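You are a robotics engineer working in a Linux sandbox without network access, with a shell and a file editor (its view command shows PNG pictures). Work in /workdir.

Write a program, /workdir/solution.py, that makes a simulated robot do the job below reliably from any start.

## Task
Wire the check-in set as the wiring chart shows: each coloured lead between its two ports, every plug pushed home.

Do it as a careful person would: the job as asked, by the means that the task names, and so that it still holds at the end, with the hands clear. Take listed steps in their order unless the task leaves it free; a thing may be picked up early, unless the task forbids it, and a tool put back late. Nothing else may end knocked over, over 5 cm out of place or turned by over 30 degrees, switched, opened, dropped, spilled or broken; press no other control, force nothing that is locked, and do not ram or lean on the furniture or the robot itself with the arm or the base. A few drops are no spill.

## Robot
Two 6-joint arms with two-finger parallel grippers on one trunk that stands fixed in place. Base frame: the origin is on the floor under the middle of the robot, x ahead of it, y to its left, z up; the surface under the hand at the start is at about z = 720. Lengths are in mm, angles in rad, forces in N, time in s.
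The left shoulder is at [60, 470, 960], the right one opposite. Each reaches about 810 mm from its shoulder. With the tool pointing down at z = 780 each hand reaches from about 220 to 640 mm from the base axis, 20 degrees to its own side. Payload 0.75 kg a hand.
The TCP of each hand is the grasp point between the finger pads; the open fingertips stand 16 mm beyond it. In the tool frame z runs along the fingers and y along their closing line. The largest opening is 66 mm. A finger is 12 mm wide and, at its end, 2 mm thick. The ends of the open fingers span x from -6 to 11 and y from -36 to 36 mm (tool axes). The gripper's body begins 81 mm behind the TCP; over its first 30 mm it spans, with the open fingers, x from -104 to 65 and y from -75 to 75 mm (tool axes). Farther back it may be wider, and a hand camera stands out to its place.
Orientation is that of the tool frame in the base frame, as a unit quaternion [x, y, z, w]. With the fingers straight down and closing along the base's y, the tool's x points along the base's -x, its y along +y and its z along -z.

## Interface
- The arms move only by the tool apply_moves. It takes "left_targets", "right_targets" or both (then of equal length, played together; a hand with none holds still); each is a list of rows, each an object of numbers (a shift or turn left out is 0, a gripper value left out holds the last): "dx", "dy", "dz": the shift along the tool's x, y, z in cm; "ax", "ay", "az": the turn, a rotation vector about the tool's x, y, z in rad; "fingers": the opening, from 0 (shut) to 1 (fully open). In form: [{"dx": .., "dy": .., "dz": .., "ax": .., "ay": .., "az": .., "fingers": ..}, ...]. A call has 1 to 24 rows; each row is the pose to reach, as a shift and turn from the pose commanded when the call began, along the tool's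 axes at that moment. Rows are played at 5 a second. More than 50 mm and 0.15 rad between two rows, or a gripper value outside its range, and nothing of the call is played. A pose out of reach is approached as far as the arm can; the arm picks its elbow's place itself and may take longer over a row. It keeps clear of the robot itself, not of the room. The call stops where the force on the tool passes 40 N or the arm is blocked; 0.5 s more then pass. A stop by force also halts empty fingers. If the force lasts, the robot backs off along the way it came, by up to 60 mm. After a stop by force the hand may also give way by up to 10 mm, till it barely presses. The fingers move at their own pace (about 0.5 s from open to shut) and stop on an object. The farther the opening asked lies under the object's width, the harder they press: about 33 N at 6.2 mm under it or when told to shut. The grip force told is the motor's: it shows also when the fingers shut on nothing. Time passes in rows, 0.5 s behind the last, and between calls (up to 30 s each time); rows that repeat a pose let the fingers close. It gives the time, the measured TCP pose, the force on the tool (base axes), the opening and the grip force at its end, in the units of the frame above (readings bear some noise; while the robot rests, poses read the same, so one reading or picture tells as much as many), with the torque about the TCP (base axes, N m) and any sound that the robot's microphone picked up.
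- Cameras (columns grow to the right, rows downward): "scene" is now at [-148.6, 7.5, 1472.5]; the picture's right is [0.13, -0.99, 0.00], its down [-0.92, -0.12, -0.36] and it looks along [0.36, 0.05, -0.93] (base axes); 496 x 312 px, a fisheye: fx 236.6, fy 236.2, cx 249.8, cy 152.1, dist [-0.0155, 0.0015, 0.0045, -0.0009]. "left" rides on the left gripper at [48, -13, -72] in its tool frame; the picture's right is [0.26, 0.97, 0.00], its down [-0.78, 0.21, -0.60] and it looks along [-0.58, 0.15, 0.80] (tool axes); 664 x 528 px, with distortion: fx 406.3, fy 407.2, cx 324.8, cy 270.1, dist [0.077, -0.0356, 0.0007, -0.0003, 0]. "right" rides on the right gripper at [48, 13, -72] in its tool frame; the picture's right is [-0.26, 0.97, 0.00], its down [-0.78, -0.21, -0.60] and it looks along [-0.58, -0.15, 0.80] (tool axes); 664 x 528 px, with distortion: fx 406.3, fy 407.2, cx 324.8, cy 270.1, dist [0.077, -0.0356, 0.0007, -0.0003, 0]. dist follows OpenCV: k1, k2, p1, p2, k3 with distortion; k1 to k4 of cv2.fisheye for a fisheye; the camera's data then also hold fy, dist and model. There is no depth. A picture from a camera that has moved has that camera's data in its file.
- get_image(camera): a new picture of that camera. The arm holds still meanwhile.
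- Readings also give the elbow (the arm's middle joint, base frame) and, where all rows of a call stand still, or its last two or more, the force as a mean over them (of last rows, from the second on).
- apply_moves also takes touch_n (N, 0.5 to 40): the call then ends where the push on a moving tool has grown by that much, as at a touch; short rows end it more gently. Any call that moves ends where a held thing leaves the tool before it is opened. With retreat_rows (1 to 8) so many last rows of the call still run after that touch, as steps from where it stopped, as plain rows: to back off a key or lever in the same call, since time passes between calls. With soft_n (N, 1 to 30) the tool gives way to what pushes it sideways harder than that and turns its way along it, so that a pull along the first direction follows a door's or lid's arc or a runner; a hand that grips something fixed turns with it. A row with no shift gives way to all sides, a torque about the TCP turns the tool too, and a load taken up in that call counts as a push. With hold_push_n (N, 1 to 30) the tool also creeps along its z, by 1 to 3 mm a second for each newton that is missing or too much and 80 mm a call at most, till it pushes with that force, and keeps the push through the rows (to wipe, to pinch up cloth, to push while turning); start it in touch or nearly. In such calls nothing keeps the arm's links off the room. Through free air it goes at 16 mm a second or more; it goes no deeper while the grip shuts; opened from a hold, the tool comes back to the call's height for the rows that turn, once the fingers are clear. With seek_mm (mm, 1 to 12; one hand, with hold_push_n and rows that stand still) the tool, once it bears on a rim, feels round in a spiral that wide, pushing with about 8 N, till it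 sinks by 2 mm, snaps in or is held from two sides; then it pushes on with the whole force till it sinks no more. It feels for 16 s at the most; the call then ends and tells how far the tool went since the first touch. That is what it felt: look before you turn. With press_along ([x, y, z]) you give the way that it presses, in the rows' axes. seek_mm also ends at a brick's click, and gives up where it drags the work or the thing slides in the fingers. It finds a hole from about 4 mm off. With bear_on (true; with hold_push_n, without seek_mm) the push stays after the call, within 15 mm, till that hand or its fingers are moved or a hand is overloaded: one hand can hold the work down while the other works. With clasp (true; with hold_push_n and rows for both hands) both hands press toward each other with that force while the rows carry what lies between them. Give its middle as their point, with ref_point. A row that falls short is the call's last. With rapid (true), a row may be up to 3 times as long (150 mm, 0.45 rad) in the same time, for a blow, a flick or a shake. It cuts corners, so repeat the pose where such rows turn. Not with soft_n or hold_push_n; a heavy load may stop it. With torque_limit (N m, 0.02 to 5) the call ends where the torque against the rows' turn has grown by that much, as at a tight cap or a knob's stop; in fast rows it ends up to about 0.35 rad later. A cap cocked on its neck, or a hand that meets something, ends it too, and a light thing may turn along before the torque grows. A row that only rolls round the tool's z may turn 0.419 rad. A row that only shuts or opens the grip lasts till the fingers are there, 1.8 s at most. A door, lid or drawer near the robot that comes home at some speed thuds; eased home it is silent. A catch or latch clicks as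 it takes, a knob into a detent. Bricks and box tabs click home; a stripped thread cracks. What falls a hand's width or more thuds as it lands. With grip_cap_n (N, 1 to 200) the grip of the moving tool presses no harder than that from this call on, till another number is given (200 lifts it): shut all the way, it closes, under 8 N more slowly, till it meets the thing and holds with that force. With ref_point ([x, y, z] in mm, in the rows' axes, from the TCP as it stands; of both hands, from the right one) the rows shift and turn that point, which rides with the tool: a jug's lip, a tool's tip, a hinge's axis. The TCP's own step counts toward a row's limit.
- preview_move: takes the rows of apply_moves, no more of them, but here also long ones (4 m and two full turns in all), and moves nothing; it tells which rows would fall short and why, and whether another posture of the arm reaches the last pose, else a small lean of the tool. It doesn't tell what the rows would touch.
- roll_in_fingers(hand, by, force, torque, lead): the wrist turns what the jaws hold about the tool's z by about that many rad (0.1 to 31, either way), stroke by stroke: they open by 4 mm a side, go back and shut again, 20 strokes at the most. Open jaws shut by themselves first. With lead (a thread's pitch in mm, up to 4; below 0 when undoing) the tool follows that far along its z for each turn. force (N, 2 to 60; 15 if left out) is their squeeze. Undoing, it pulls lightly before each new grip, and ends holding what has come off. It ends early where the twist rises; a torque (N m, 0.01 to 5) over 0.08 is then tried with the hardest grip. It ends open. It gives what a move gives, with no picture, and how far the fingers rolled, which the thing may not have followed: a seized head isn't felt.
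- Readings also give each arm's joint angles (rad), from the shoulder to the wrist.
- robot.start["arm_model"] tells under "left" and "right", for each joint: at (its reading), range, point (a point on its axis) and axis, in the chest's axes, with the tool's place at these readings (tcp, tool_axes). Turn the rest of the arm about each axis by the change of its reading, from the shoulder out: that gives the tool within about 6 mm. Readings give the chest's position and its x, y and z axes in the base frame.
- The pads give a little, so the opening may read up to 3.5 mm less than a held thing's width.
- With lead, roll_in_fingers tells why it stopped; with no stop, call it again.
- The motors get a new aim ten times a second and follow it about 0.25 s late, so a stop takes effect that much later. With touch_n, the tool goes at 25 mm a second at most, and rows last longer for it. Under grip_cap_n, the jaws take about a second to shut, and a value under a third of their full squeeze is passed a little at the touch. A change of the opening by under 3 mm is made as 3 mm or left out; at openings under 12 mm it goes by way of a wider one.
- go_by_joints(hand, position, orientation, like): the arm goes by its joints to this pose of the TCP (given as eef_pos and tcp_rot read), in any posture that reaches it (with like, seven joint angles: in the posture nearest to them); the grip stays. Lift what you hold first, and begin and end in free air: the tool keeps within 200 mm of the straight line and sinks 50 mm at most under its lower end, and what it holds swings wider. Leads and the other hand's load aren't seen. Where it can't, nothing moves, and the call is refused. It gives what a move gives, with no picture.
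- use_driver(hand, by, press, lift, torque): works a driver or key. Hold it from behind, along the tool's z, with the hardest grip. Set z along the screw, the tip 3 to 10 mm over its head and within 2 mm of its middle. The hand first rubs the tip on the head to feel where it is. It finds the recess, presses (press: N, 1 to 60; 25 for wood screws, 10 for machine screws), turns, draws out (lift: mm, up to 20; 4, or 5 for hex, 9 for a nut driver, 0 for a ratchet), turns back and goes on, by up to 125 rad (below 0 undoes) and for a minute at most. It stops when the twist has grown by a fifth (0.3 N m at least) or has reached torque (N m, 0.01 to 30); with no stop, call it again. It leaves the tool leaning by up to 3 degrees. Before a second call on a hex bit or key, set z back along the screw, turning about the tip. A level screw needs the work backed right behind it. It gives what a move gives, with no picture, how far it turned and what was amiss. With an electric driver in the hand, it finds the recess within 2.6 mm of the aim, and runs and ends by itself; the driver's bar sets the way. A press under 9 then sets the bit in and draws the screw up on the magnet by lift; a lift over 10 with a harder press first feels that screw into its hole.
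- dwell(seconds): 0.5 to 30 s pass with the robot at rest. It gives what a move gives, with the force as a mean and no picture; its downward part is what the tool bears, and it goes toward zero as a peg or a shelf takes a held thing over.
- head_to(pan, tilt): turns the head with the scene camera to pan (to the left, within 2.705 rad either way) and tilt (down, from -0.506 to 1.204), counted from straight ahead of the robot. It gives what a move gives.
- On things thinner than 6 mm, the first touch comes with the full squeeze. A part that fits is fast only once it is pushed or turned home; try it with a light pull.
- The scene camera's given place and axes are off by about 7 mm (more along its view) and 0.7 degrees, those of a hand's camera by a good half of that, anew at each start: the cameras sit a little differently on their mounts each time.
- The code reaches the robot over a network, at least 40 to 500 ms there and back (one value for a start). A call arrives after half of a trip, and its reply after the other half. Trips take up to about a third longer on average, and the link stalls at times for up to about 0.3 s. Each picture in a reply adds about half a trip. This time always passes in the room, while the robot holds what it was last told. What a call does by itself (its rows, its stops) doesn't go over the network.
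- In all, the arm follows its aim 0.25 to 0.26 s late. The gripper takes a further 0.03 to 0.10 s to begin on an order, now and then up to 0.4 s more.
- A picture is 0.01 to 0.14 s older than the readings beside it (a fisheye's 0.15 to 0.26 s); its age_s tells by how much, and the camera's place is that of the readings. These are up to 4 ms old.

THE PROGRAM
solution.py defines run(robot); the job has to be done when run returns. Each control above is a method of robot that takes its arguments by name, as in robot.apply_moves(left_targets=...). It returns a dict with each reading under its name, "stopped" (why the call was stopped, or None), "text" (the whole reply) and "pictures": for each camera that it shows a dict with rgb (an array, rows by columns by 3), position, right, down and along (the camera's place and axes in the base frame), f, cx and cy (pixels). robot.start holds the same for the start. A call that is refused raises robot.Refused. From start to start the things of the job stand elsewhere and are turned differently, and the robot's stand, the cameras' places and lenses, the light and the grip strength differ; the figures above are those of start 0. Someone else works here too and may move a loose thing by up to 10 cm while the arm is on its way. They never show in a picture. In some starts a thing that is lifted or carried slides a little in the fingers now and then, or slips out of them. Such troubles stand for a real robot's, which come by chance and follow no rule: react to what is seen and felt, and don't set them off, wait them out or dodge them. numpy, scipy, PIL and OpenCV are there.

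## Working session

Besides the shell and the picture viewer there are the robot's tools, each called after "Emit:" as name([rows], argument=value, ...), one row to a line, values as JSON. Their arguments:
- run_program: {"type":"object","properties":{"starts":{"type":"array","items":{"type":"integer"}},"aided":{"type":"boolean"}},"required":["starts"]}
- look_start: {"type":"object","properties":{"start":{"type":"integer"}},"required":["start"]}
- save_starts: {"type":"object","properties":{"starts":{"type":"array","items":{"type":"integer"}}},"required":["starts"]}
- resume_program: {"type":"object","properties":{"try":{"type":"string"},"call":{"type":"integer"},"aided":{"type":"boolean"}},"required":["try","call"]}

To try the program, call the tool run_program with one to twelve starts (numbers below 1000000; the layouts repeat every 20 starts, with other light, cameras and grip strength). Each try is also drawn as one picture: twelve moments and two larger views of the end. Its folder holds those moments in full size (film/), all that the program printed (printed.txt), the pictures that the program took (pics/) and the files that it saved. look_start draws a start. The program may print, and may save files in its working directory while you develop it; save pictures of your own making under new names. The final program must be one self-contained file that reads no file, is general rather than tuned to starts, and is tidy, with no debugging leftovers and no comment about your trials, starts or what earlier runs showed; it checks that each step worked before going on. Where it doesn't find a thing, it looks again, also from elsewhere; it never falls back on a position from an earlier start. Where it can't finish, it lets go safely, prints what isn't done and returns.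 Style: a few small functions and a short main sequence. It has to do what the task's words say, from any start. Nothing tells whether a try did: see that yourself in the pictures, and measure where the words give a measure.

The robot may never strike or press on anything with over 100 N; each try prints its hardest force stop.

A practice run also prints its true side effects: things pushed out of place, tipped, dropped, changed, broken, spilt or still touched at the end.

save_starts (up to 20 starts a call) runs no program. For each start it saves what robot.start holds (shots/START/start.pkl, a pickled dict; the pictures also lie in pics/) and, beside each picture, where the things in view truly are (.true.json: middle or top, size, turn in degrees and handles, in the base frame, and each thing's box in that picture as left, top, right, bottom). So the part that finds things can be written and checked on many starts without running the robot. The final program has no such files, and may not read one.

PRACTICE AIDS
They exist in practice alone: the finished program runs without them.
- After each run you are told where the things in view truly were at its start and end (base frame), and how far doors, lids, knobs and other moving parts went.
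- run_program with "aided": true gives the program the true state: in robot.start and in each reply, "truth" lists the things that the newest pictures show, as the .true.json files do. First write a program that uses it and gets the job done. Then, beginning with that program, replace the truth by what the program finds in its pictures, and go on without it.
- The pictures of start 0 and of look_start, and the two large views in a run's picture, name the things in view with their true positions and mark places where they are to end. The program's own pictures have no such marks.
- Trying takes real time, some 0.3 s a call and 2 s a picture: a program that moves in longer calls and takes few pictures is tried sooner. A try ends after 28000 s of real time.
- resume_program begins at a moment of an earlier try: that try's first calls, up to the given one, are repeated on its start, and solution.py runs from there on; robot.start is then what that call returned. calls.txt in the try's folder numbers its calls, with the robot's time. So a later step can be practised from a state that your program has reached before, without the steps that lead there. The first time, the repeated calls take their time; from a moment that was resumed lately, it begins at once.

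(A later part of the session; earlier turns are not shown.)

```bash
cd /workdir && cat src/d_models.py src/e_arm.py src/f_plug.py
```

```text
# ---------------------------------------------------------------- the fingers and the ports

FINGER = np.array([[-4.1, 0, -9], [-0.6, 0, 16], [10, 0, 16], [14.7, 11.5, -9]])  # outline, tool frame


def finger_points(points, opening, side):
    return (points + [0, opening / 2, 0]) * [1, side, 1]


def finger_edges(opening):
    outlines = finger_points(FINGER, opening, 1), finger_points(FINGER, opening, -1)[::-1]
    return np.concatenate([stroke(line[k + 1], line[k], count) for line in outlines
                           for k, count in enumerate((14, 8, 14))])


def finger_bodies(mount, opening):
    """Corners of both fingers in the camera's frame, first the one on the camera's side."""
    body = np.r_[FINGER[1:], [[-38, 11, -59], [-38, 150, -59], [-12, 62, -48], [22, 32, -48]]]
    near = np.sign(mount[1, 3])
    return [apply(inverse(mount), finger_points(body, opening, side)) for side in (near, -near)]


def frame_edges(y, width, height, bright_inside):
    corners = [(0, y + a * width / 2, PORT_Z + b * height / 2) for a, b in ((1, 1), (-1, 1), (-1, -1), (1, -1))]
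    corners = corners if bright_inside else corners[::-1]
    return np.concatenate([stroke(a, b, int(2 + np.linalg.norm(np.subtract(a, b)) / 4), 0.2)
                           for a, b in zip(corners, corners[1:] + corners[:1])])


def port_edges(name):
    port = PORTS[name]
    kind = port.kind
    if kind == DC:
        angle = np.linspace(0, 2 * np.pi, 12, endpoint=False)[:, None] + [0, 0.02]
        radius = (kind.nose_width + HOLE_PLAY) / 2
        hole = np.stack([0 * angle, port.y + radius * np.sin(angle), PORT_Z + radius * np.cos(angle)], axis=-1)
    else:
        hole = frame_edges(port.y, kind.nose_width + HOLE_PLAY, kind.nose_height + HOLE_PLAY, False)
    if name == "KEY WRITER":
        return hole
    return np.concatenate([hole, frame_edges(port.y, *BEZEL, True)])


SET_EDGES = np.concatenate([port_edges(name) for name in PORTS])


def find_bezels(view):
    """Corners of the white four-sided plates with a dark hole in their middle."""
    white = cv2.GaussianBlur(view.rgb.min(axis=2), (0, 0), 0.7)
    plates = []
    for level in range(50, 240, 15):
        outlines, links = cv2.findContours((white > level).astype(np.uint8), cv2.RETR_CCOMP, cv2.CHAIN_APPROX_NONE)
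        for hole, link in zip(outlines, links[0] if outlines else []):
            rim = outlines[link[3]]
            area = cv2.contourArea(rim) if link[3] >= 0 and len(hole) > 8 else 0
            if area < 300 or not 0.02 < cv2.contourArea(hole) / area < 0.3:
                continue
            hull = cv2.convexHull(rim)
            corners = cv2.approxPolyDP(hull, 0.04 * cv2.arcLength(hull, True), True)[:, 0]
            middle = hole[:, 0].mean(axis=0)
            if (len(corners) == 4 and area > 0.93 * cv2.contourArea(hull) and cv2.contourArea(corners) > 0.85 * area
                    and np.linalg.norm(middle - corners.mean(axis=0)) < 0.1 * area ** 0.5
                    and all(np.linalg.norm(middle - other.mean(axis=0)) > 6 for other in plates)):
                plates.append(corners.astype(float))
    return plates


# ---------------------------------------------------------------- the arms

class Chain:
    """The joints of one arm, in the base frame, as its readings tell them."""

    def __init__(self, start, side):
        model = start["arm_model"][side]
        self.used = [k for k, (low, high) in enumerate(model["range"]) if high > low]
        self.zero, self.axes, self.points, self.limits = (
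            np.array(model[key], float)[self.used] for key in ("at", "axis", "point", "range"))
        self.chest = pose(start["chest position"], Rotation.from_matrix(np.array(start["chest axes"]).T).as_rotvec())
        self.tool = pose(model["tcp"], Rotation.from_matrix(np.array(model["tool_axes"]).T).as_rotvec())

    def forward(self, angles):
        matrix = self.chest
        for axis, point, turn in zip(self.axes, self.points, angles - self.zero):
            joint = pose(turn=unit(axis) * turn)
            joint[:3, 3] = point - joint[:3, :3] @ point
            matrix = matrix @ joint
        return matrix @ self.tool

    def solve(self, target, angles):
        scale = np.r_[1, 1, 1, 200, 200, 200]
        for _ in range(30):
            miss, slopes = jacobian(lambda a: vector(inverse(target) @ self.forward(a)) * scale, angles)
            if np.linalg.norm(miss) < 0.01:
                break
            step = np.linalg.solve(slopes.T @ slopes + np.eye(6), slopes.T @ miss)
            angles = angles - step / max(1, abs(step).max() / 0.3)
        return angles


def camera_pose(picture):
    axes = np.array([picture["right"], picture["down"], picture["along"]]).T
    return pose(picture["position"], Rotation.from_matrix(axes).as_rotvec())


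class Tracker:
    """Where an arm's tool truly is in the set's frame. A Kalman filter, fed by pictures of the
    ports, holds the set's place (x, y, turn), six joint offsets and six local leftovers."""

    LOCAL = np.r_[[1.5] * 3, [0.005] * 3]

    def __init__(self, chain, mount):
        self.chain, self.mount = chain, mount
        self.state = np.r_[500.0, -70.0, np.zeros(13)]
        self.spread = np.diag(np.r_[60, 70, 0.04, 0.015, 0.008, 0.008, 0.04, 0.04, 0.04, self.LOCAL] ** 2)
        self.last = None

    def base(self, state):
        return pose((state[0], state[1], TABLE_Z), (0, 0, state[2]))

    def tool(self, angles, state=None):
        state = self.state if state is None else state
        return nudged(inverse(self.base(state)) @ self.chain.forward(angles + state[3:9]), state[9:])

    def angles_for(self, tool, angles):
        target = self.base(self.state) @ tool @ inverse(pose(self.state[9:12], self.state[12:]))
        return self.chain.solve(target, angles + self.state[3:9]) - self.state[3:9]

    def expect(self, angles):
        """The camera's expected pose, its slopes by the state, and its spread."""
        if self.last is not None:
            keep = np.r_[np.ones(9), np.full(6, 0.96 * np.exp(-np.linalg.norm(angles - self.last) / 0.5))]
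            self.state = self.state * keep
            self.spread = self.spread * np.outer(keep, keep) + np.diag(
                np.r_[np.full(9, 1e-8), (1 - keep[9:] ** 2) * self.LOCAL ** 2])
        self.last = angles
        camera = self.tool(angles) @ self.mount
        slopes = jacobian(lambda s: vector(inverse(camera) @ self.tool(angles, s) @ self.mount), self.state)[1]
        return camera, slopes, slopes @ self.spread @ slopes.T

    def update(self, view, angles):
        """Correct the state by the ports in view; tells how many edge samples agreed."""
        camera, slopes, prior = self.expect(angles)
        near = apply(inverse(camera), SET_EDGES[:, 0])
        edges = SET_EDGES[(near[:, 2] > 40) & (near[:, 2] < 420) & (sample(view.clear, view.project(near), 0) > 0)]
        if len(edges) < 10:
            return 0
        field = view.rgb.min(axis=2)

        def place(step):
            return inverse(nudged(camera, step))

        sway = jacobian(lambda x: view.project(apply(place(x), edges[:, 0])).mean(axis=0), np.zeros(6))[1]
        reach = np.clip(3.5 * np.trace(sway @ prior @ sway.T) ** 0.5, 9, 36)
        shift = best_shift(view, field, apply(inverse(camera), edges), reach, 12)
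        start = step_for_shift(view, place, edges[:, 0], shift, prior)
        fit = fit_edges(view, field, place, lambda _: edges, prior, (6, 4, 2), 6, start)
        if fit.matched.sum() < max(10, 0.45 * fit.seen.sum()):
            return 0
        gain = self.spread @ slopes.T @ inverse(prior)
        self.state = self.state + gain @ fit.step
        self.spread = self.spread - gain @ (prior - fit.spread) @ gain.T
        return fit.matched.sum()

    def acquire(self, view, angles):
        """Find the set anew: try each plate in view as each port, and keep the best reading."""
        camera, slopes, prior = self.expect(angles)
        field = view.rgb.min(axis=2)

        def place(step):
            return inverse(nudged(camera, step))

        tries = []
        for corners in find_bezels(view):
            for port in PORTS.values():
                plate = np.array([(0, port.y + a * BEZEL[0] / 2, PORT_Z + b * BEZEL[1] / 2)
                                  for a in (1, -1) for b in (1, -1)])
                expected = view.project(apply(inverse(camera), plate))
                order = (unit(expected - expected.mean(axis=0)) @ unit(corners - corners.mean(axis=0)).T).argmax(axis=1)
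                step = np.zeros(6)
                for _ in range(5):
                    miss, rate = jacobian(lambda x: (view.project(apply(place(x), plate)) - corners[order]).ravel(), step)
                    step = prior @ rate.T @ np.linalg.solve(rate @ prior @ rate.T + np.eye(8), rate @ step - miss)
                    step /= max(1, (step @ np.linalg.solve(prior, step)) ** 0.5 / 6)
                if step @ np.linalg.solve(prior, step) < 25:
                    fit = fit_edges(view, field, place, lambda _: SET_EDGES, prior, (8, 8, 6, 4, 2), 6, step)
                    tries.append((2 * fit.matched.sum() - fit.seen.sum(), fit.step))
        tries.sort(key=lambda entry: -entry[0])
        if not tries or tries[0][0] < 50:
            return False
        score, step = tries[0]
        if any(other > 0.8 * score for other, moved in tries if np.linalg.norm(moved[:3] - step[:3]) > 25):
            return False
        goal, origin = nudged(camera, step), self.state
        for _ in range(4):
            miss, rate = jacobian(lambda s: vector(inverse(goal) @ self.tool(angles, s) @ self.mount), self.state)
            self.state = origin + self.spread @ rate.T @ np.linalg.solve(
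                rate @ self.spread @ rate.T, rate @ (self.state - origin) - miss)
        return self.update(view, angles) > 0


# ---------------------------------------------------------------- the plugs
# A plug's frame lies in the middle of its body's front face, with x along the nose.

ROUNDING = 1.9
BOOT = (3.95, 2.75, 9.0)  # radius at the body, radius at the cord, length
TINTS = {"green": (-0.7, 1, -0.3), "orange": (1, -0.9, -0.3), "blue": (-0.7, -0.3, 1), "red": (1, -1.1, 0)}
LYING = (4, 4, 0.6, 0.02, 0.03, 0.15)  # how far a plug on the table may be off a guess
ROOM = 16  # mm beside a plug that are searched for other leads
Plug = namedtuple("Plug", "colour kind pose quality room")


def box_corners(low, high):
    return np.array([(x, y, z) for x in (low[0], high[0]) for y in (low[1], high[1]) for z in (low[2], high[2])])


def body_corners(kind, inset=0.0):
    half = np.array([0, kind.width, kind.height]) / 2
    return box_corners(-half - (kind.length, 0, 0) + inset, half - inset)


def boot_points(kind, extra=0.0):
    angle = np.linspace(0, 2 * np.pi, 10, endpoint=False)
    return np.array([(-kind.length - back, radius * np.cos(a), radius * np.sin(a))
                     for back, radius in ((0, BOOT[0]), (BOOT[2] + extra, BOOT[1])) for a in angle])


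def plug_bodies(kind, in_camera, cord=8.0):
    """A plug's body, nose and boot with a piece of the cord, in the camera's frame."""
    half = np.array([0, kind.nose_width, kind.nose_height]) / 2
    nose = box_corners(-half, half + (kind.nose_length, 0, 0))
    return [apply(in_camera, part) for part in (body_corners(kind), nose, boot_points(kind, cord))]


def outline(kind, in_camera):
    """Edge samples round the plug's body and along its boot, as the camera sees them."""
    corners = apply(in_camera, body_corners(kind, ROUNDING))
    flat = (corners[:, :2] / corners[:, 2:]).astype(np.float32)
    ring = corners[cv2.convexHull(flat, returnPoints=False)[:, 0]]
    strokes = []
    for a, b in zip(ring, np.roll(ring, -1, axis=0)):
        out = -ROUNDING * unit(np.cross(a, b))
        strokes.append(stroke(a + out, b + out, int(np.clip(np.linalg.norm(np.cross(b - a, unit(a))), 5, 14)), 0.05))
    body = np.concatenate(strokes)
    boot = apply(in_camera, boot_points(kind, 6) * [1, 1.3, 1.3])
    shade = cv2.convexHull((boot[:, :2] / boot[:, 2:]).astype(np.float32))
    strokes = [body[[cv2.pointPolygonTest(shade, tuple(p[:2] / p[2]), False) < 0 for p in body[:, 0]]]]
    root, end = apply(in_camera, [(-kind.length, 0, 0), (-kind.length - BOOT[2], 0, 0)])
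    across = unit(np.cross(root, end))
    sides = np.concatenate([stroke(root - BOOT[0] * across, end - BOOT[1] * across, 6),
                            stroke(end + BOOT[1] * across, root + BOOT[0] * across, 6)])
    full = apply(in_camera, body_corners(kind))
    shade = cv2.convexHull((full[:, :2] / full[:, 2:]).astype(np.float32))
    strokes.append(sides[[cv2.pointPolygonTest(shade, tuple(p[:2] / p[2]), False) < 0 for p in sides[:, 0]]])
    return apply(inverse(in_camera), np.concatenate(strokes))


def tint(view, colour):
    return view.rgb @ np.float32(TINTS[colour])


def fit_plug(view, colour, kind, in_camera, spread, reach):
    """Fit a plug's outline near a pose in the camera's frame; spread is how far it may be off."""
    field, prior = tint(view, colour), np.diag(np.square(spread))

    def place(step):
        return nudged(in_camera, step)

    edges = outline(kind, in_camera)
    shift = best_shift(view, field, apply(in_camera, edges), reach, 8)
    start = step_for_shift(view, place, edges[:, 0], shift, prior)
    return fit_edges(view, field, place, lambda matrix: outline(kind, matrix), prior, (10, 6, 4, 2), 3, start)


class Table:
    """What one picture shows of the leads on the table in front of the board."""

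    GRID = np.stack([*np.mgrid[-300:-2, -520:480], np.full((298, 1000), 6)], axis=-1).astype(float)

    def __init__(self, view, camera):
        self.view, self.to_camera = view, inverse(camera)
        self.pixels = view.project(apply(self.to_camera, self.GRID)).astype(np.float32)
        shown = self.from_above(view.clear) > 0
        grey = np.median(self.from_above(view.rgb)[shown][::10], axis=0) if shown.sum() > 500 else np.ones(3)
        self.rgb = cv2.GaussianBlur(view.rgb, (0, 0), 1.0) * np.float32(grey.mean() / grey)
        red, green, blue = np.moveaxis(self.rgb / (self.rgb.max(axis=2, keepdims=True) + 40), 2, 0)
        self.masks = {"green": green - red - 2 * np.maximum(blue - green, 0) > 0.12,
                      "blue": blue - np.maximum(red, green) > 0.2,
                      "orange": red - green - abs(green - blue) > 0.075}  # the red lead as well
        self.masks = {colour: mask * view.clear for colour, mask in self.masks.items()}
        self.leads = np.bitwise_or.reduce(list(self.masks.values()))

    def from_above(self, image):
        return cv2.remap(image, self.pixels, None, cv2.INTER_NEAREST)

    def plugs(self, ports):
        """The plugs in full view that belong in any of these ports."""
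        found = []
        for colour, mask in self.masks.items():
            thick = cv2.distanceTransform(cv2.morphologyEx(self.from_above(mask), cv2.MORPH_CLOSE, np.ones((3, 3))),
                                          cv2.DIST_L2, 5)
            for _ in range(12):
                _, radius, _, (column, row) = cv2.minMaxLoc(thick)
                if radius < 4.8:
                    break
                cv2.circle(thick, (column, row), 16, 0, -1)
                found += self.plugs_at(colour, self.GRID[row, column], ports)
        return distinct(plug for plug in found if plug.quality > 0.5)

    def rough_pose(self, colour, spot):
        """The pose near this spot at which a plug's outline best follows the colour's mask."""
        kind, tries = LAN if colour == "blue" else USB_A, []
        scale = self.view.lens[0, 0] / apply(self.to_camera, spot)[2]
        grid = scale * np.mgrid[-8:9, -8:9].reshape(2, -1).T
        for yaw in np.arange(-12, 12) * np.pi / 12:
            guess = self.to_camera @ pose((*spot[:2], kind.height / 2), (0, 0, yaw)) @ pose((kind.length / 2, 0, 0))
            pixels, normals = self.view.normals(apply(guess, outline(kind, guess)))
            inside, outside = (sample(self.masks[colour], pixels + grid[:, None] + way * scale * normals, 0)
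                               for way in (2.2, -2.0))
            score = (inside > outside).mean(axis=1)
            tries.append((score.max(), grid[score.argmax()], guess))
        _, shift, guess = max(tries, key=lambda entry: entry[0])
        return nudged(guess, step_for_shift(self.view, lambda step: nudged(guess, step), [(-kind.length / 2, 0, 0)],
                                            shift, np.diag([99.0, 99, 0, 0, 0, 0])))

    def plugs_at(self, colour, spot, ports):
        """A fit at this spot for each kind of plug that it may be."""
        guess, plugs = self.rough_pose(colour, spot), []
        inside = self.view.cover([apply(guess, body_corners(DC, 2))], 0) > 0
        if colour == "orange" and inside.any():
            hue, saturation, _ = cv2.cvtColor(self.rgb, cv2.COLOR_RGB2HSV)[inside].T
            colour = "red" if np.median((hue[saturation >= np.median(saturation)] + 60) % 360) < 64.5 else colour
        kinds = {PORTS[port].kind for port in ports if LEADS[port] == colour}
        for kind, back in product(kinds, (0, 7)):  # a shiny nose may look like a part of the body
            start = guess @ pose((-back, 0, 0))
            fit = fit_plug(self.view, colour, kind, start, LYING, 3)
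            in_camera = nudged(start, fit.step)
            corners = np.concatenate(plug_bodies(kind, in_camera, 2))
            if sample(self.view.clear, self.view.project(corners), 0).all():
                plugs.append(Plug(colour, kind, inverse(self.to_camera) @ in_camera, fit.matched.mean(),
                                  self.room(kind, in_camera)))
        return plugs

    def room(self, kind, in_camera):
        """How far the leads keep from a plug's sides, where the fingers go."""
        margin = int(1.6 * self.view.lens[0, 0] / in_camera[2, 3]) + 1
        others = self.leads * (1 - self.view.cover(plug_bodies(kind, in_camera), margin))
        along, side, out = np.meshgrid(np.arange(3, 20) - kind.length, (1, -1), np.arange(ROOM), indexing="ij")
        points = np.stack([along, side * (kind.width / 2 + out), 0 * out + 4 - kind.height / 2], axis=-1)
        taken = sample(others, self.view.project(apply(in_camera, points)), 0) > 0
        return np.where(taken, out, ROOM).min()


def distinct(plugs):
    """The best fit of each plug."""
    kept = []
    for plug in sorted(plugs, key=lambda plug: -plug.quality):
        if all(np.linalg.norm(middle(plug) - middle(other)) > 12 for other in kept):
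            kept.append(plug)
    return kept


def middle(plug):
    return apply(plug.pose, (-plug.kind.length / 2, 0, 0))
```

```bash
cd /workdir && cat src/g_hand.py src/h_hold.py
```

```text
class Arm:
    """One arm with its camera. The joints stick: each trails its aim by a lag that depends on
    the way it last moved, so the aims are led by these lags, which are learnt on the way."""

    def __init__(self, robot, side):
        self.robot, self.side = robot, side
        self.chain = Chain(robot.start, side)
        self.read(robot.start)
        self.aim = self.angles.copy()
        self.lag = np.r_[np.zeros(6), STICKING]  # each joint's lag: its middle, and the part that the way adds
        self.lag_spread = np.diag(np.r_[np.full(6, 0.01), 0.25 * STICKING] ** 2)
        given = inverse(self.chain.forward(self.angles)) @ camera_pose(robot.start["pictures"][side])
        self.tracker = Tracker(self.chain, given)

    def read(self, reply):
        angles = np.array(reply[f"{self.side}_joint angles"], float)[self.chain.used]
        place, slopes = jacobian(lambda a: self.chain.forward(a)[:3, 3], angles)
        self.angles = angles + np.linalg.pinv(slopes) @ (reply[f"{self.side}_eef_pos"] - place)
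        self.opening = reply[f"{self.side}_width"]
        self.force = np.array(reply[f"{self.side}_contact_force"], float)
        self.stopped = reply.get("stopped")
        self.sounds = [line for line in reply["text"].splitlines() if line.startswith("heard:")]

    @property
    def tool(self):
        return self.tracker.tool(self.angles)

    @property
    def camera(self):
        return self.tool @ self.tracker.mount

    def play(self, aims, opening=None, rapid=False):
        """Send joint aims as rows, with rows between where they lie far apart; tells whether all were played."""
        limit, queue = np.array([42, 0.13]) * (3 if rapid else 1), [self.aim]
        for aim in aims:
            step = vector(inverse(self.chain.forward(queue[-1])) @ self.chain.forward(aim))
            count = int(max(np.linalg.norm(step.reshape(2, 3), axis=1) / limit)) + 1
            queue += list(np.linspace(queue[-1], aim, count + 1)[1:])
        for first in range(1, len(queue), 24):
            origin, rows = inverse(self.chain.forward(self.aim)), []
            for aim in queue[first:first + 24]:
                step = vector(origin @ self.chain.forward(aim)) * [0.1, 0.1, 0.1, 1, 1, 1]
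                rows.append(dict(zip(("dx", "dy", "dz", "ax", "ay", "az"), step.tolist())))
                if opening is not None:
                    rows[-1]["fingers"] = min(1.0, opening / 66)
            self.read(self.robot.apply_moves(**{f"{self.side}_targets": rows}, rapid=rapid))
            self.aim = aim
            if self.stopped:
                self.aim = self.angles.copy()
                self.lag_spread[:6, :6] += 0.008 ** 2 * np.eye(6)
                return False
        self.aim = self.chain.solve(self.chain.forward(self.aim), self.angles)
        return True

    def lead(self, path):
        """Aims that draw the joints along a path of angles, and the way each joint moves last."""
        aims, aim, at, way = [], self.aim, self.angles, np.zeros(6)
        middle, half = self.lag[:6], self.lag[6:]
        for angles in path:
            moves = abs(angles - at) > 0.0008
            way = np.where(moves, np.sign(angles - at), way)
            at = np.where(moves, angles, at)
            aim = np.where(moves, at + middle + way * half, np.clip(aim, at + middle - half, at + middle + half))
            aims.append(aim)
        return aims, way

    def learn_lag(self, before, way):
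        way = way * (abs(self.angles - before) > 0.001)
        travel = np.linalg.norm(self.angles - before)
        self.lag_spread += np.diag(np.r_[np.full(6, 0.0003 + 0.008 * travel), (0.01 + 0.1 * travel) * STICKING] ** 2)
        slopes = jacobian(lambda a: self.chain.forward(a)[:3, 3], self.angles)[1]
        jitter = 0.004 * np.r_[-np.linalg.solve(slopes[:, :3], slopes[:, 3:]), np.eye(3)]  # turns about the TCP
        noise = np.diag(np.where(way, 0.001, 0.7 * STICKING) ** 2) + jitter @ jitter.T
        model = np.c_[np.eye(6), np.diag(way)]
        gain = self.lag_spread @ model.T @ inverse(model @ self.lag_spread @ model.T + noise)
        self.lag += gain @ (self.aim - self.angles - model @ self.lag)
        self.lag[6:] = np.clip(self.lag[6:], 0.4 * STICKING, 1.8 * STICKING)
        self.lag_spread -= gain @ model @ self.lag_spread

    def path(self, goals, pace):
        """Joint angles along straight lines through the goals."""
        path, tool = [self.angles], self.tool
        for goal in goals:
            step = vector(inverse(tool) @ goal)
            count = int(max(np.linalg.norm(step[:3]) / pace, np.linalg.norm(step[3:]) / 0.08)) + 1
            for k in range(count):
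                path.append(self.tracker.angles_for(nudged(tool, step * (k + 1) / count), path[-1]))
            tool = goal
        return path[1:]

    def move(self, *goals, opening=None, pace=25, free=True):
        before = self.angles
        path = self.path(goals, pace)
        if not self.reaches(goals[-1], path[-1]):
            return False
        aims, way = self.lead(path)
        done = self.play(aims + aims[-1:], opening)
        if done and free and abs(self.aim - self.angles).max() < 0.06:
            self.learn_lag(before, way)
        return done

    def settle(self, goal, within, rounds):
        """Correct the tool's place until the readings are at the goal."""
        for _ in range(rounds):
            if np.linalg.norm(self.tool[:3, 3] - goal[:3, 3]) < within or not self.move(goal):
                break

    def reaches(self, tool, angles):
        low, high = self.chain.limits.T
        return all((low < angles) & (angles < high)) and abs(vector(inverse(tool) @ self.tracker.tool(angles))).max() < 0.5

    def ease(self, tool):
        """How far, in rad, the joints keep from the shoulder's limit and from singular postures at a pose."""
        angles = self.tracker.angles_for(tool, self.chain.zero)
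        if not self.reaches(tool, angles):
            return -1.0
        return min(self.chain.limits[1, 1] - 0.03 - angles[1], angles[2] - 0.42, angles[4] - 0.22)

    def go(self, position, pitch=0.0, **options):
        """Move to a place in the base frame."""
        return self.move(inverse(self.tracker.base(self.tracker.state)) @ hand_pose(position, 0, pitch), **options)

    def park(self):
        self.go((340, 380 if self.side == "left" else -380, 1000), opening=66, pace=40)

    def grip(self, opening):
        self.play([self.aim] * 4, opening)

    def picture(self):
        return View(self.robot.get_image(camera=self.side)["pictures"][self.side])

    def fingers(self):
        return finger_bodies(self.tracker.mount, self.opening)

    def calibrate(self):
        """Find the camera's true pose on the tool from the outline of the open fingers."""
        view = self.picture()
        field, edges, given = view.rgb.max(axis=2), finger_edges(self.opening), self.tracker.mount
        prior = np.diag(np.r_[4, 4, 7, [0.004] * 3] ** 2)

        def place(step):
            return inverse(nudged(given, step))

        shift = best_shift(view, field, apply(inverse(given), edges), 45, 6)
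        start = step_for_shift(view, place, edges[:, 0], shift, prior)
        fit = fit_edges(view, field, place, lambda _: edges, prior, (25, 16, 8, 4, 2), 4, start)
        if fit.matched.mean() > 0.6:
            self.tracker.mount = nudged(given, fit.step)
        return fit.matched.mean() > 0.6


# ---------------------------------------------------------------- handling a plug

IN_HAND = np.array([1.5, 0.5, 1.0, 0.01, 0.04, 0.015])  # how far a held plug may be off its last pose
PUSHES = (3, 6, 10, 14, 19, 25, 32, 40)  # N


def port_pose(port, depth=0.0):
    """A plug's pose on a port's axis; at depth 0 it is home."""
    return pose((depth, PORTS[port].y, PORT_Z))


def seated_bodies(arm, seated):
    return [body for port in seated for body in plug_bodies(PORTS[port].kind, inverse(arm.camera) @ port_pose(port))]


def look(arm, seated, held=()):
    """Take a picture, and correct the arm's place by the ports that it shows."""
    near, far = arm.fingers()
    view = arm.picture().without([near])
    arm.tracker.update(view.without([far, *held, *seated_bodies(arm, seated)]), arm.angles)
    return view


def look_at_table(arm, seated):
    return Table(look(arm, seated).without(arm.fingers() + seated_bodies(arm, seated)), arm.camera)


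def grasp_pose(plug, pitch, height=0.0):
    """The tool's pose with the fingertips beside the rear of a lying plug, just off the table."""
    tool = hand_pose((0, 0, 0), np.arctan2(plug.pose[1, 0], plug.pose[0, 0]), pitch)
    spot = apply(plug.pose, (7 - plug.kind.length, 0, 0))
    tool[:3, 3] = (*spot[:2], 1.5 + height) - tool[:3, :3] @ FINGER[2]
    return tool


def clear_of_boxes(tool):
    """Whether the gripper's body stays above the boxes; the printer is the tall one."""
    face = apply(tool, [(x, y, -81) for x in np.linspace(-104, 65, 9) for y in (-75, 0, 75)])
    return all((face[:, 0] < -8) | (face[:, 2] > np.where(face[:, 1] > 225, 120, 90)))


class Slide:
    """Keeps a point of the tool on a port's axis while it goes forward. The joints keep the lag that
    they have and never turn back; the arm is so soft that a push is an aim far beyond the port."""

    def __init__(self, arm, mouth):
        self.arm, self.mouth = arm, mouth
        self.lag, self.turn, self.drift = arm.aim - arm.angles, arm.tool[:3, :3], np.zeros(3)

    def aim(self, tip, depth, gain):
        self.drift[1:] += gain * (self.mouth - apply(self.arm.tool, tip))[1:]
        goal = pose(self.mouth + self.drift + (depth, 0, 0) - self.turn @ tip)
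        goal[:3, :3] = self.turn
        return self.arm.tracker.angles_for(goal, self.arm.angles) + self.lag

    def advance(self, tip, depth):
        self.arm.play([self.aim(tip, depth, 0.35)] * 2)

    def press(self, tip, force):
        place, slopes = jacobian(lambda angles: apply(self.arm.tracker.tool(angles), tip), self.arm.angles)
        aim = self.aim(tip, place[0] + 1.5, 1.0) + slopes.T @ (force, 0, -0.05 * force) / STIFFNESS
        self.arm.play([aim] * 2, rapid=True)


class Hold:
    """A plug in an arm's fingers."""

    def __init__(self, arm, plug, seated):
        self.arm, self.colour, self.kind, self.seated = arm, plug.colour, plug.kind, seated
        self.in_tool = inverse(arm.tool) @ plug.pose

    def centre(self):
        """Closing fingers set the plug straight between them."""
        upright = hand_pose((0, 0, 0))
        self.in_tool = inverse(upright) @ nudged(np.eye(4), vector(upright @ self.in_tool) * [1, 0, 1, 0, 1, 0])

    @property
    def pose(self):
        return self.arm.tool @ self.in_tool

    def tool_for(self, plug):
        return plug @ inverse(self.in_tool)

    def gripped(self):
        return abs(self.arm.opening + 1.1 - self.kind.width) < 1.0

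    def check(self, slack=1.0):
        """Look where the plug and the ports are; tells whether the plug is still held."""
        in_camera = inverse(self.arm.tracker.mount) @ self.in_tool
        view = look(self.arm, self.seated, plug_bodies(self.kind, in_camera, 30))
        for spread, reach in ((slack, 12), (4, 36)):
            fit = fit_plug(view, self.colour, self.kind, in_camera, IN_HAND * [spread, 1, spread, 1, spread, 1], reach)
            if fit.matched.sum() > max(8, 0.65 * fit.seen.sum()):
                self.in_tool = nudged(self.in_tool, fit.step)
                break
        return self.gripped()

    def tip(self):
        """The tip of the nose, in the tool's frame."""
        return apply(self.in_tool, (self.kind.nose_length, 0, 0))

    def depth(self):
        return apply(self.arm.tool, self.tip())[0]

    def carry(self, goal):
        """Lift the plug over the other leads, and bring it down at the goal."""
        above = pose((min(0, -50 - goal[0, 3]), 0, 80 - goal[2, 3])) @ goal
        rise = pose((min(0, -50 - self.pose[0, 3]), 0, 80 - self.pose[2, 3])) @ self.arm.tool
        return (self.arm.move(rise, self.tool_for(above), pace=18) and self.check(2)
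                and self.arm.move(self.tool_for(goal), pace=12) and self.check())

    def insert(self, port, offset):
        """Creep along the port's axis into its mouth, and push until the plug snaps home or proves stuck."""
        arm, axis = self.arm, pose((0, *offset)) @ port_pose(port)
        if not (arm.move(self.tool_for(axis @ pose((-20 - self.kind.nose_length, 0, 0)))) and self.check()):
            return False
        slide = Slide(arm, axis[:3, 3])
        for count, depth in enumerate(np.arange(-18, 2.1, 1.4)):
            slide.advance(self.tip(), depth)
            if count in (3, 7, 10) and not self.check():
                return False
        tip, snapped = self.tip(), False
        for force in PUSHES:
            slide.press(tip, force)
            snapped = any("snap" in sound or "click" in sound for sound in arm.sounds)
            if not self.check() or snapped or (force >= 14 and self.depth() < 1.6):
                break
        arm.play([arm.angles + arm.lag[:6]] * 2)
        return snapped

    def plug_in(self, port):
        waiting = port_pose(port, -32 - self.kind.nose_length)
        if not self.carry(waiting):
            return False
        for offset in ((0, 0), (0, 0), (0, 0.8), (0, -0.8)):
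            if self.insert(port, offset):
                return True
            if not self.gripped() or self.depth() > 2.5:
                return None
            self.arm.move(pose((-12, 0, 0)) @ self.arm.tool, pace=3, free=False)
            if not (self.arm.move(self.tool_for(waiting)) and self.check()):
                return False
        return False

    def put_down(self, spot):
        goal = pose((*spot, self.kind.height / 2))
        if self.gripped() and self.carry(pose((0, 0, 15)) @ goal):
            self.arm.move(self.tool_for(goal), pace=5, free=False)


def let_go(arm, opening):
    """Open the fingers and draw them up and back."""
    arm.grip(opening)
    arm.move(pose((-8, 0, 25)) @ arm.tool, pose((-25, 0, 65)) @ arm.tool, pace=12)


def pick_up(arm, plug, pitch, seated):
    """Come down on a plug, looking again at each stage. Gives the hold, or None."""
    hover = grasp_pose(plug._replace(pose=plug.pose @ pose((-20, 0, 0))), pitch, 42)
    if not arm.move(pose((0, 0, 60)) @ hover, hover, opening=56):
        return None
    near = [other for other in look_at_table(arm, seated).plugs(set(LEADS) - seated)
            if other[:2] == plug[:2] and np.linalg.norm(other.pose[:3, 3] - plug.pose[:3, 3]) < 15]
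    if not near:
        return None
    plug = near[0]
    opening = plug.kind.width + 2 * np.clip(plug.room - 3.5, 3.5, 8)
    for height, spread in ((18, 3), (0, 2)):
        goal = grasp_pose(plug, pitch, height + (4.5 if plug.room < 4 else 0))
        arm.move(goal, opening=opening, pace=8)
        arm.settle(goal, 1.2, 2)
        fit = fit_plug(look(arm, seated), plug.colour, plug.kind, inverse(arm.camera) @ plug.pose,
                       (spread, spread, 0.7, 0.01, 0.01, 0.03 * spread), 7 * spread)
        if fit.matched.sum() < 0.5 * fit.seen.sum():
            let_go(arm, opening)
            return None
        plug = plug._replace(pose=nudged(plug.pose, fit.step))
    hold = Hold(arm, plug, seated)
    arm.grip(0)
    if not hold.gripped():
        let_go(arm, opening)
        return None
    hold.centre()
    arm.move(pose((-5, 0, 22)) @ goal, pace=8)
    hold.check()
    return hold
```

```bash
cd /workdir && cat src/i_job.py dev/log.py dev/build.py dev/ins.py dev/v.py dev/tr.py
```

```text
# ---------------------------------------------------------------- the job

PITCHES = np.radians([30, 25, 35, 20])  # how far the hand may lean back over a plug that it pushes
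UPRIGHT = np.radians([10, 0])  # leans that only serve to move a plug on the table
VIEWS = ((-170, 120, 10), (-205, 180, -10), (-130, 120, -5))  # x, z and lean of the hand in a search
Step = namedtuple("Step", "cost plug port arm pitch direct")


def find_set(arm):
    """Calibrate an arm's camera, and find the ports with it."""
    y = 50 if arm.side == "left" else -120
    for shift, height, pitch in ((0, 0, 0), (50, 30, 0.2), (-50, -20, -0.2), (100, 0, 0.1)):
        arm.go((340, y + shift, 830 + height), pitch, opening=66)
        if arm.calibrate():
            break
    for shift, height, pitch in ((0, 0, 0.35), (60, 30, 0.25), (-60, -20, 0.45), (120, 20, 0.35), (-120, 20, 0.35)):
        arm.go((330, y + shift, 860 + height), pitch)
        if arm.tracker.acquire(arm.picture().without(arm.fingers()), arm.angles):
            return True
    return False


def in_front_of(plug, port):
    """Whether a plug lies where the lead from this port will hang."""
    x, y, _ = apply(plug.pose, (10 - plug.kind.length, 0, 0))
    return x > -100 and abs(y - PORTS[port].y) < 27


class Job:
    def __init__(self, robot):
        self.arms = Arm(robot, "left"), Arm(robot, "right")
        self.active = None
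        self.seated, self.tries = set(), Counter()
        self.plugs, self.taken = [], np.zeros(Table.GRID.shape[:2], np.uint8)
        for arm in self.arms:
            arm.park()

    def use(self, arm):
        """Give an arm the room in front of the set."""
        if self.active not in (None, arm):
            self.active.park()
        self.active = arm
        return arm

    def arm_at(self, y):
        return self.use(self.arms[0 if y > 0 else 1])

    def open_ports(self):
        return [port for port in LEADS if port not in self.seated]

    def search(self):
        """Find the loose plugs; where some are missing, look again from elsewhere."""
        ports, found = self.open_ports(), []
        self.taken[:] = 0
        sway = 37 * sum(self.tries.values()) % 60 - 30
        for round_, (x, z, lean) in enumerate(VIEWS):
            places = [y for y in np.arange(-380, 300, 110) + sway + 45 * round_
                      if y < 320 and (round_ or any(abs(y - PORTS[port].y) < 140 for port in ports))]
            for y in places[::-1] if self.active is self.arms[0] else places:
                arm = self.arm_at(y)
                arm.move(hand_pose((x, y, z), 0, np.radians(lean)), opening=66, pace=35)
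                table = look_at_table(arm, self.seated)
                self.taken |= table.from_above(table.leads)
                found += table.plugs(ports)
            self.plugs = distinct(found)
            if len(self.pairs()) == len(ports):
                break

    def pairs(self):
        """The loose plugs, each with the port that it goes to."""
        pairs = []
        for colour, kind in {plug[:2] for plug in self.plugs}:
            ports = [port for port in self.open_ports() if (LEADS[port], PORTS[port].kind) == (colour, kind)]
            plugs = [plug for plug in self.plugs if plug[:2] == (colour, kind)][:len(ports)]
            ways = [[(middle(plug)[1] - PORTS[port].y) ** 2 for port in ports] for plug in plugs]
            pairs += [(plugs[a], ports[b]) for a, b in zip(*linear_sum_assignment(ways))]
        return pairs

    def steps(self, plug, port):
        """The ways to put a plug into its port, or else to lay it in a better place."""
        blocks = sum(in_front_of(other, port) for other in self.plugs if other is not plug)
        blocking = any(in_front_of(plug, other) for other in self.open_ports() if other != port)
        cost = 40 * self.tries[port] + 4 * (ROOM - plug.room) - 0.1 * plug.pose[0, 3]
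        for arm, pitch in product(self.arms, np.r_[PITCHES, UPRIGHT]):
            grasp = grasp_pose(plug, pitch)
            ease = arm.ease(grasp) if clear_of_boxes(grasp) else -1
            if ease < 0:
                continue
            at_port = arm.ease(port_pose(port) @ inverse(plug.pose) @ grasp) if pitch in PITCHES else -1
            lean = 10 * abs(pitch - PITCHES[0])
            if at_port > 0 and plug.room >= 4:
                yield Step(cost + 100 * blocks + lean - 60 * min(ease, at_port, 0.1), plug, port, arm, pitch, True)
            yield Step(cost + (70 if blocking else 250) + lean - 60 * min(ease, 0.2), plug, port, arm, pitch, False)

    def free_spot(self, hold, port):
        """A place on the table near a port, within reach and away from the leads."""
        free = cv2.distanceTransform(1 - self.taken, cv2.DIST_L2, 5)
        spots = []
        for x, y in product(range(-130, -60, 15), range(-110, 111, 10)):
            plug = Plug(hold.colour, hold.kind, pose((x, PORTS[port].y + y, hold.kind.height / 2)), 1, ROOM)
            row, column = np.int32(middle(plug)[:2] - Table.GRID[0, 0, :2])
            room = min(free[row - 15:row + 15, column].min(), 25)
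            blocking = any(in_front_of(plug, other) for other in LEADS if other != port)
            spots.append((0.15 * abs(y) - room + 30 * blocking, plug.pose))
        for _, spot in sorted(spots, key=lambda entry: entry[0]):
            tool = hold.tool_for(spot)
            if clear_of_boxes(tool) and hold.arm.ease(tool) > 0:
                return spot[:2, 3]
        return hold.pose[:2, 3]

    def measure(self, port):
        arm = self.active
        arm.move(hand_pose((-85, PORTS[port].y, 85), 0, np.radians(20)), opening=66)
        return fit_plug(look(arm, self.seated), LEADS[port], PORTS[port].kind, inverse(arm.camera) @ port_pose(port),
                        (3, 0.5, 0.3, 0.01, 0.03, 0.02), 15)

    def advance(self):
        """Seat one more plug, or make way for one."""
        self.search()
        steps = [step for pair in self.pairs() for step in self.steps(*pair)]
        if not steps:
            self.tries[None] += 1
            return
        _, plug, port, arm, pitch, direct = min(steps, key=lambda step: step.cost)
        self.tries[port] += 1
        hold = pick_up(self.use(arm), plug, pitch, self.seated)
        if hold is None:
            return
        done = direct and hold.plug_in(port)
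        if done is False:
            hold.put_down(self.free_spot(hold, port))
        let_go(arm, plug.kind.width + 14)
        if done is not False:
            self.seated.add(port)
            self.measure(port)


def run(robot):
    job = Job(robot)
    if all(find_set(job.use(arm)) for arm in job.arms):
        while job.open_ports() and sum(job.tries.values()) < 24:
            job.advance()
    job.use(None)
    print(f"Not plugged in: {', '.join(job.open_ports())}" if job.open_ports() else "All leads are plugged in.")
import pickle, traceback, time as _time
np.set_printoptions(suppress=True,precision=1,linewidth=200)
LOG=[]; CALLS=[]; TXT=open('log.txt','w'); ST=dict(k=-1,n=0,truth=None,t=0)
NAMES={USB_C:'C',USB_A:'A',LAN:'LAN',DC:'DC'}
def say(*a): print(f"[{ST['n']}]",*a,file=TXT,flush=True)
def deg(M):
    v=vector(M); return np.r_[v[:3],np.degrees(v[3:])]
class Spy:
    def __init__(s,r): s.r=r; s.start=r.start
    def __getattr__(s,k):
        f=getattr(s.r,k)
        def g(**kw):
            out=f(**kw); ST['n']+=1; ST['k']+=k=='get_image'; ST['t']=out.get('time_s',ST['t'])
            if out.get('truth'): ST['truth']=out['truth']
            ex=[l for l in out['text'].split('\n') if not l.startswith(('left_','right_','chest','head','time','left joints','right joints','stops so far'))] if k!='get_image' else []
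            if ex: say('   REPLY',' | '.join(ex)[:330])
            return out
        return g
def wrap(owner,name,after):
    f=owner[name] if isinstance(owner,dict) else getattr(owner,name)
    def g(*a,**k):
        n=ST['n']; r=f(*a,**k); after(r,n,*a,**k); return r
    if isinstance(owner,dict): owner[name]=g
    else: setattr(owner,name,g)
G=globals()
def a_play(r,n,arm,aims,opening=None,**o):
    CALLS.append(dict(n=ST['n'],side=arm.side,aims=np.array(aims),q=arm.angles.copy(),lag=arm.lag.copy(),force=arm.force,tool=arm.tool,stopped=arm.stopped))
wrap(Arm,'play',a_play)
def a_update(r,n,tr,view,angles): ST['m']=r
wrap(Tracker,'update',a_update)
def a_look(r,n,arm,seated,held=()):
    LOG.append(dict(n=ST['n'],k=ST['k'],side=arm.side,tool=arm.tool,mount=arm.tracker.mount,opening=arm.opening,seated=set(seated),truth=ST['truth'],m=ST['m'],angles=arm.angles,aim=arm.aim,force=arm.force,state=arm.tracker.state,fits=[]))
wrap(G,'look',a_look)
def a_fit(r,n,view,colour,kind,c,spread,reach):
    ST['fit']=(int(r.matched.sum()),int(r.seen.sum()))
    if spread is not LYING: LOG[-1]['fits'].append((colour,tuple(kind),nudged(c,r.step),ST['fit']))
wrap(G,'fit_plug',a_fit)
def a_check(r,n,h,slack=1):
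    arm=h.arm; v=deg(h.pose@pose((h.kind.nose_length,0,0))); p=min(PORTS.values(),key=lambda p:abs(p.y-v[1])); v[1]-=p.y; v[2]-=PORT_Z
    LOG[-1]['held']=h.in_tool
    say('  nose',v,'in',deg(hand_pose((0,0,0),0,ST['pitch'])@h.in_tool),ST['fit'],len(LOG[-1]['fits']),'m',ST['m'],'F',arm.force.round(),'w',arm.opening)
wrap(Hold,'check',a_check)
def a_push(r,n,h,port,off):
    say('INSERT',port,off,r); ST['pushes'].append(f"{'ok' if r else 'NO'}@{ST.get('F')}{'s'*sum(bool(c['stopped']) for c in CALLS if c['n']>n)}/{h.depth()-h.kind.nose_length:.1f}")
wrap(Hold,'insert',a_push)
def a_adv(r,n,s,tip,depth):
    e=apply(s.arm.tool,tip)-s.mouth; ST['F']=0; CALLS[-1].update(e=e,depth=depth,drift=s.drift.copy())
    if depth>-8: say('   creep',round(depth,1),e,s.drift[1:])
wrap(Slide,'advance',a_adv)
def a_press(r,n,s,tip,force):
    e=apply(s.arm.tool,tip)-s.mouth; ST['F']=force; CALLS[-1].update(e=e,F=force,drift=s.drift.copy(),mouth=s.mouth); say('   press',force,e,s.drift[1:],np.degrees(Rotation.from_matrix(s.arm.tool[:3,:3]@s.turn.T).as_rotvec()))
wrap(Slide,'press',a_press)
def a_meas(r,n,job,port):
    say('MEASURE',port,r.step[:3],np.degrees(r.step[3:]),ST['fit']); ST['pushes'].append(f"x{r.step[0]:.1f}")
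wrap(Job,'measure',a_meas)
wrap(Hold,'put_down',lambda r,n,h,spot: (say('PUT',spot),ST['pushes'].append('put')))
def a_search(r,n,job):
    say('SEARCH from',n,[(p.colour[0]+NAMES[p.kind],deg(p.pose)[[0,1,5]].round().astype(int).tolist(),round(float(p.quality),2),int(p.room)) for p in job.plugs])
    if len(job.pairs())<len(job.open_ports()): ST['pushes'].append(f'missing{len(job.open_ports())-len(job.pairs())}')
wrap(Job,'search',a_search)
_pick=pick_up
def pick_up(arm,plug,pitch,seated,*a):
    ST['pitch']=pitch; ST['what']=f"[{ST['n']}] {arm.side[0]}{np.degrees(pitch):.0f} {plug.colour[0]}{NAMES[plug.kind]} {deg(plug.pose)[[0,1,5]].round().astype(int).tolist()} r{plug.room}"
    say('PICK',ST['what']); r=_pick(arm,plug,pitch,seated,*a); say('PICKED',r is not None,arm.opening,ST['fit'])
    if r is None: ST['pushes'].append('nopick')
    return r
_adv=Job.advance
def advance(job):
    ST['pushes']=[]; ST['what']='-'; s=set(job.seated); _adv(job); print(ST['what'],*ST['pushes'],*(job.seated-s)); say('DONE',ST['what'],*ST['pushes'],*(job.seated-s))
Job.advance=advance
wrap(Arm,'calibrate',lambda r,n,arm: say('CAL',arm.side,r))
wrap(Tracker,'acquire',lambda r,n,tr,v,a: say('ACQ',r,tr.state[:3]))
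_run=run
def run(robot):
    try: _run(Spy(robot))
    except Exception: traceback.print_exc(file=TXT); print(traceback.format_exc()[-600:])
    finally:
        print('calls',ST['n'],'t',ST['t'],'cpu',round(_time.process_time())); pickle.dump(LOG,open('log.pkl','wb')); pickle.dump(CALLS,open('calls.pkl','wb')); TXT.close()
import sys,glob
s=''.join(open(f).read() for f in sorted(glob.glob('/workdir/src/*.py')))
for t in sys.argv[1:]: s+='\n\n'+open(t).read()
open('/workdir/solution.py','w').write(s); print(len(s.splitlines()),'lines')
import sys,re
# ins.py run from to : compact log
run=sys.argv[1]; a,b=int(sys.argv[2]),int(sys.argv[3])
for l in open(f'runs/{run}/log.txt'):
    m=re.match(r'\[(\d+)\]',l)
    if m and a<=int(m.group(1))<=b:
        l=re.sub(r'\s+',' ',l).replace('[ ','[').replace(' ]',']')
        l=re.sub(r'stopped in row (\d+) \(\w+ hand\): the force on the tool passed its limit at (\d+) N.*',r'STOP row\1 \2N',l)
        print(l[:int(sys.argv[4]) if len(sys.argv)>4 else 170])
import sys; sys.path.insert(0,'dev')
from lib import *
import json
def getview(run,l):
    names=sorted([f[:-4] for f in glob.glob(f'runs/{run}/pics/*.png') if not os.path.basename(f).startswith('000')],key=lambda f:int(os.path.basename(f).split('_')[0]))
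    b=names[l['k']] if 'k' in l else names[[int(x.split()[0]) for x in open(f'runs/{run}/calls.txt') if 'get_image' in x].index(l['n'])]; p=json.load(open(b+'.json')); p['rgb']=np.ascontiguousarray(cv2.imread(b+'.png')[...,::-1]); return View(p),p
def getlog(run): return {l['n']:l for l in pickle.load(open(f'runs/{run}/log.pkl','rb'))}
if __name__=='__main__':
    # v.py run cols scale size idx...
    run=sys.argv[1]; L=getlog(run); cols=int(sys.argv[2]); sc=float(sys.argv[3]); sz=int(sys.argv[4]); ims=[]
    for i in map(int,sys.argv[5:]):
        l=L[min(k for k in L if k>=i)]; v,p=getview(run,l); cam=l['tool']@l['mount']
        im=cv2.resize(p['rgb'],None,fx=sc,fy=sc,interpolation=cv2.INTER_CUBIC)
        if not os.environ.get('RAW'):
            near=apply(inverse(cam),SET_EDGES[:,0]); dots(im,v.project(near[near[:,2]>30]),(255,0,255),sc)
            for col,k,c,m in l['fits'][-1:]: dots(im,v.project(apply(c,outline(Kind(*k),c)[:,0])),(255,255,0),sc)
        if sz:
            u=v.project(apply(inverse(l['mount']),[-10,0,16])); im=cv2.getRectSubPix(im,(int(sz*sc),int(sz*sc)),tuple(u*sc))
        im=np.ascontiguousarray(im[::-1,::-1]); cv2.putText(im,f"{l['n']}",(5,18),0,.6,(0,255,255),2); ims.append(im)
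    sheet(ims,cols,flip=False)
import sys; sys.path.insert(0,'dev')
from v import *
# tr.py run colour x0 y0 from to
run,col=sys.argv[1:3]; x0,y0,a,b=map(float,sys.argv[3:7]); L=getlog(run)
for n,l in L.items():
    if a<=n<=b and 'held' in l and l['fits']:
        k=Kind(*l['fits'][-1][1]); P=l['tool']@l['held']; c=apply(P,[(k.nose_length-k.length-10)/2,0,0])
        t=[t for t in l['truth'] if t['name']==col+' plug']; t.sort(key=lambda t:np.linalg.norm(np.array(t['centre'])-[x0,y0,720]-c))
        print(n,c.round(1),np.array(t[0]['centre'])-[x0,y0,720],t[0]['yaw'],t[0]['tilt'],'tool',l['tool'][:3,3].round(1),l['force'])
```

```bash
cd /workdir && ls runs | tail -20; for r in runs/011*; do echo $r; cat $r/printed.txt 2>/dev/null; done; ls runs/011* | head -30
```

```text
002_start1
003_start0
004_start0
004_start1
004_start14
004_start6
004_start7
005_start0
005_start1
006_start0
007_start0
008_start0
009_start0
010_start0
011_start0
011_start1
011_start2
011_start3
runs/011_start0
[42] l30 gA [-23, 92, 12] r16 ok@40ssss/-0.8 x-0.5 USB 1
[115] l30 oC [-35, 141, -5] r16 ok@19/2.4 x-1.3 KEY WRITER
[178] r30 rDC [-37, -111, -22] r16 ok@14/-0.3 x0.4 DC IN
[241] l30 gC [-48, 222, 11] r16 NO@40sss/-1.8 x-4.0 PRINTER
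[309] r30 oA [-42, 9, -9] r16 ok@19/-1.6 x-0.2 USB 2
[387] r30 bLAN [-56, -154, 2] r16 ok@14/0.3 x0.2 DOOR LOCKS
[449] r30 bLAN [-64, -22, 7] r16 ok@40ssss/0.1 x0.2 LAN 2
[511] r20 rDC [-119, -220, -22] r16 NO@40sssss/-2.1 x-0.9 POWER
All leads are plugged in.
calls 568 t 605.8 cpu 54
runs/011_start1
[41] l30 oC [-60, 170, -1] r16 NO@14/-5.4 ok@14/-0.0 x-0.5 KEY WRITER
[151] r30 oA [-66, 37, 2] r16 ok@19/-0.9 x0.1 USB 2
[231] r25 bLAN [-61, -56, -1] r16 ok@32ssss/8.5 x-0.0 DOOR LOCKS
[313] r30 bLAN [-58, 79, 40] r16 nopick
[355] l30 gC [-182, 219, 23] r16 NO@19ss/7.4 x-5.3 PRINTER
[418] r30 rDC [-124, -134, -6] r6 NO@25ss/-1.3 x-4.1 DC IN
[486] r20 rDC [-136, -272, -36] r16 ok@10/-0.3 x-0.2 POWER
[542] r30 bLAN [-48, 93, 55] r8 ok@14/0.1 x0.1 LAN 2
[624] r25 gA [-110, 38, -54] r10 NO@32sss/-0.7 x-5.8 USB 1
All leads are plugged in.
calls 681 t 735.4 cpu 70
runs/011_start2
[27] r30 rDC [-21, -247, -17] r16 ok@14/-0.6 x-0.2 DC IN
[104] l25 oC [-19, 129, -27] r16 NO@40s/-76.2 NO@14/-74.3 NO@14/-79.2 NO@14/-76.5 put
[292] l35 gC [-73, 251, -20] r16 ok@14/0.1 x-0.1 PRINTER
[370] r20 rDC [-61, -374, -44] r16 ok@19ss/-1.3 x-0.1 POWER
[448] l30 oA [-99, 25, -5] r16 ok@19/-1.6 x-0.2 USB 2
[529] r30 bLAN [-92, 74, -19] r16 NO@40sss/-2.2 x-2.1 LAN 2
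[611] r30 bLAN [-136, -51, 0] r16 ok@40ssss/-0.5 x-0.3 DOOR LOCKS
[691] l20 gA [-144, 101, -38] r16 ok@19s/0.2 x-0.4 USB 1
[748] l30 oC [-151, 205, 49] r4 ok@19/0.1 x0.3 KEY WRITER
All leads are plugged in.
calls 800 t 1042.1 cpu 79
runs/011_start3
[41] l25 gC [-22, 332, -5] r16 NO@40ss/7.7 x0.0 PRINTER
[112] r25 oA [-41, -63, 18] r16 ok@25ss/-1.7 x-1.4 USB 2
[194] r30 rDC [-45, -207, -13] r16 ok@10/0.5 x0.2 DC IN
[254] l35 gA [-35, 201, 7] r16 ok@19s/0.5 x-0.4 USB 1
[334] r20 rDC [-75, -338, -37] r16 ok@19ss/17.5 x-0.3 POWER
[400] r30 bLAN [-118, -177, -11] r16 ok@14/0.1 x0.3 DOOR LOCKS
[458] l30 oC [-101, 52, 2] r16 ok@19s/-0.5 x0.2 KEY WRITER
[516] r25 bLAN [-96, 57, 42] r14 ok@14s/-0.3 x0.6 LAN 2
All leads are plugged in.
calls 565 t 679.0 cpu 58
runs/011_start0:
calls.pkl
calls.txt
film
film.png
log.pkl
log.txt
pics
printed.txt
solution.py

runs/011_start1:
calls.pkl
calls.txt
film
film.png
log.pkl
log.txt
pics
printed.txt
solution.py

runs/011_start2:
calls.pkl
calls.txt
film
film.png
log.pkl
log.txt
pics
```

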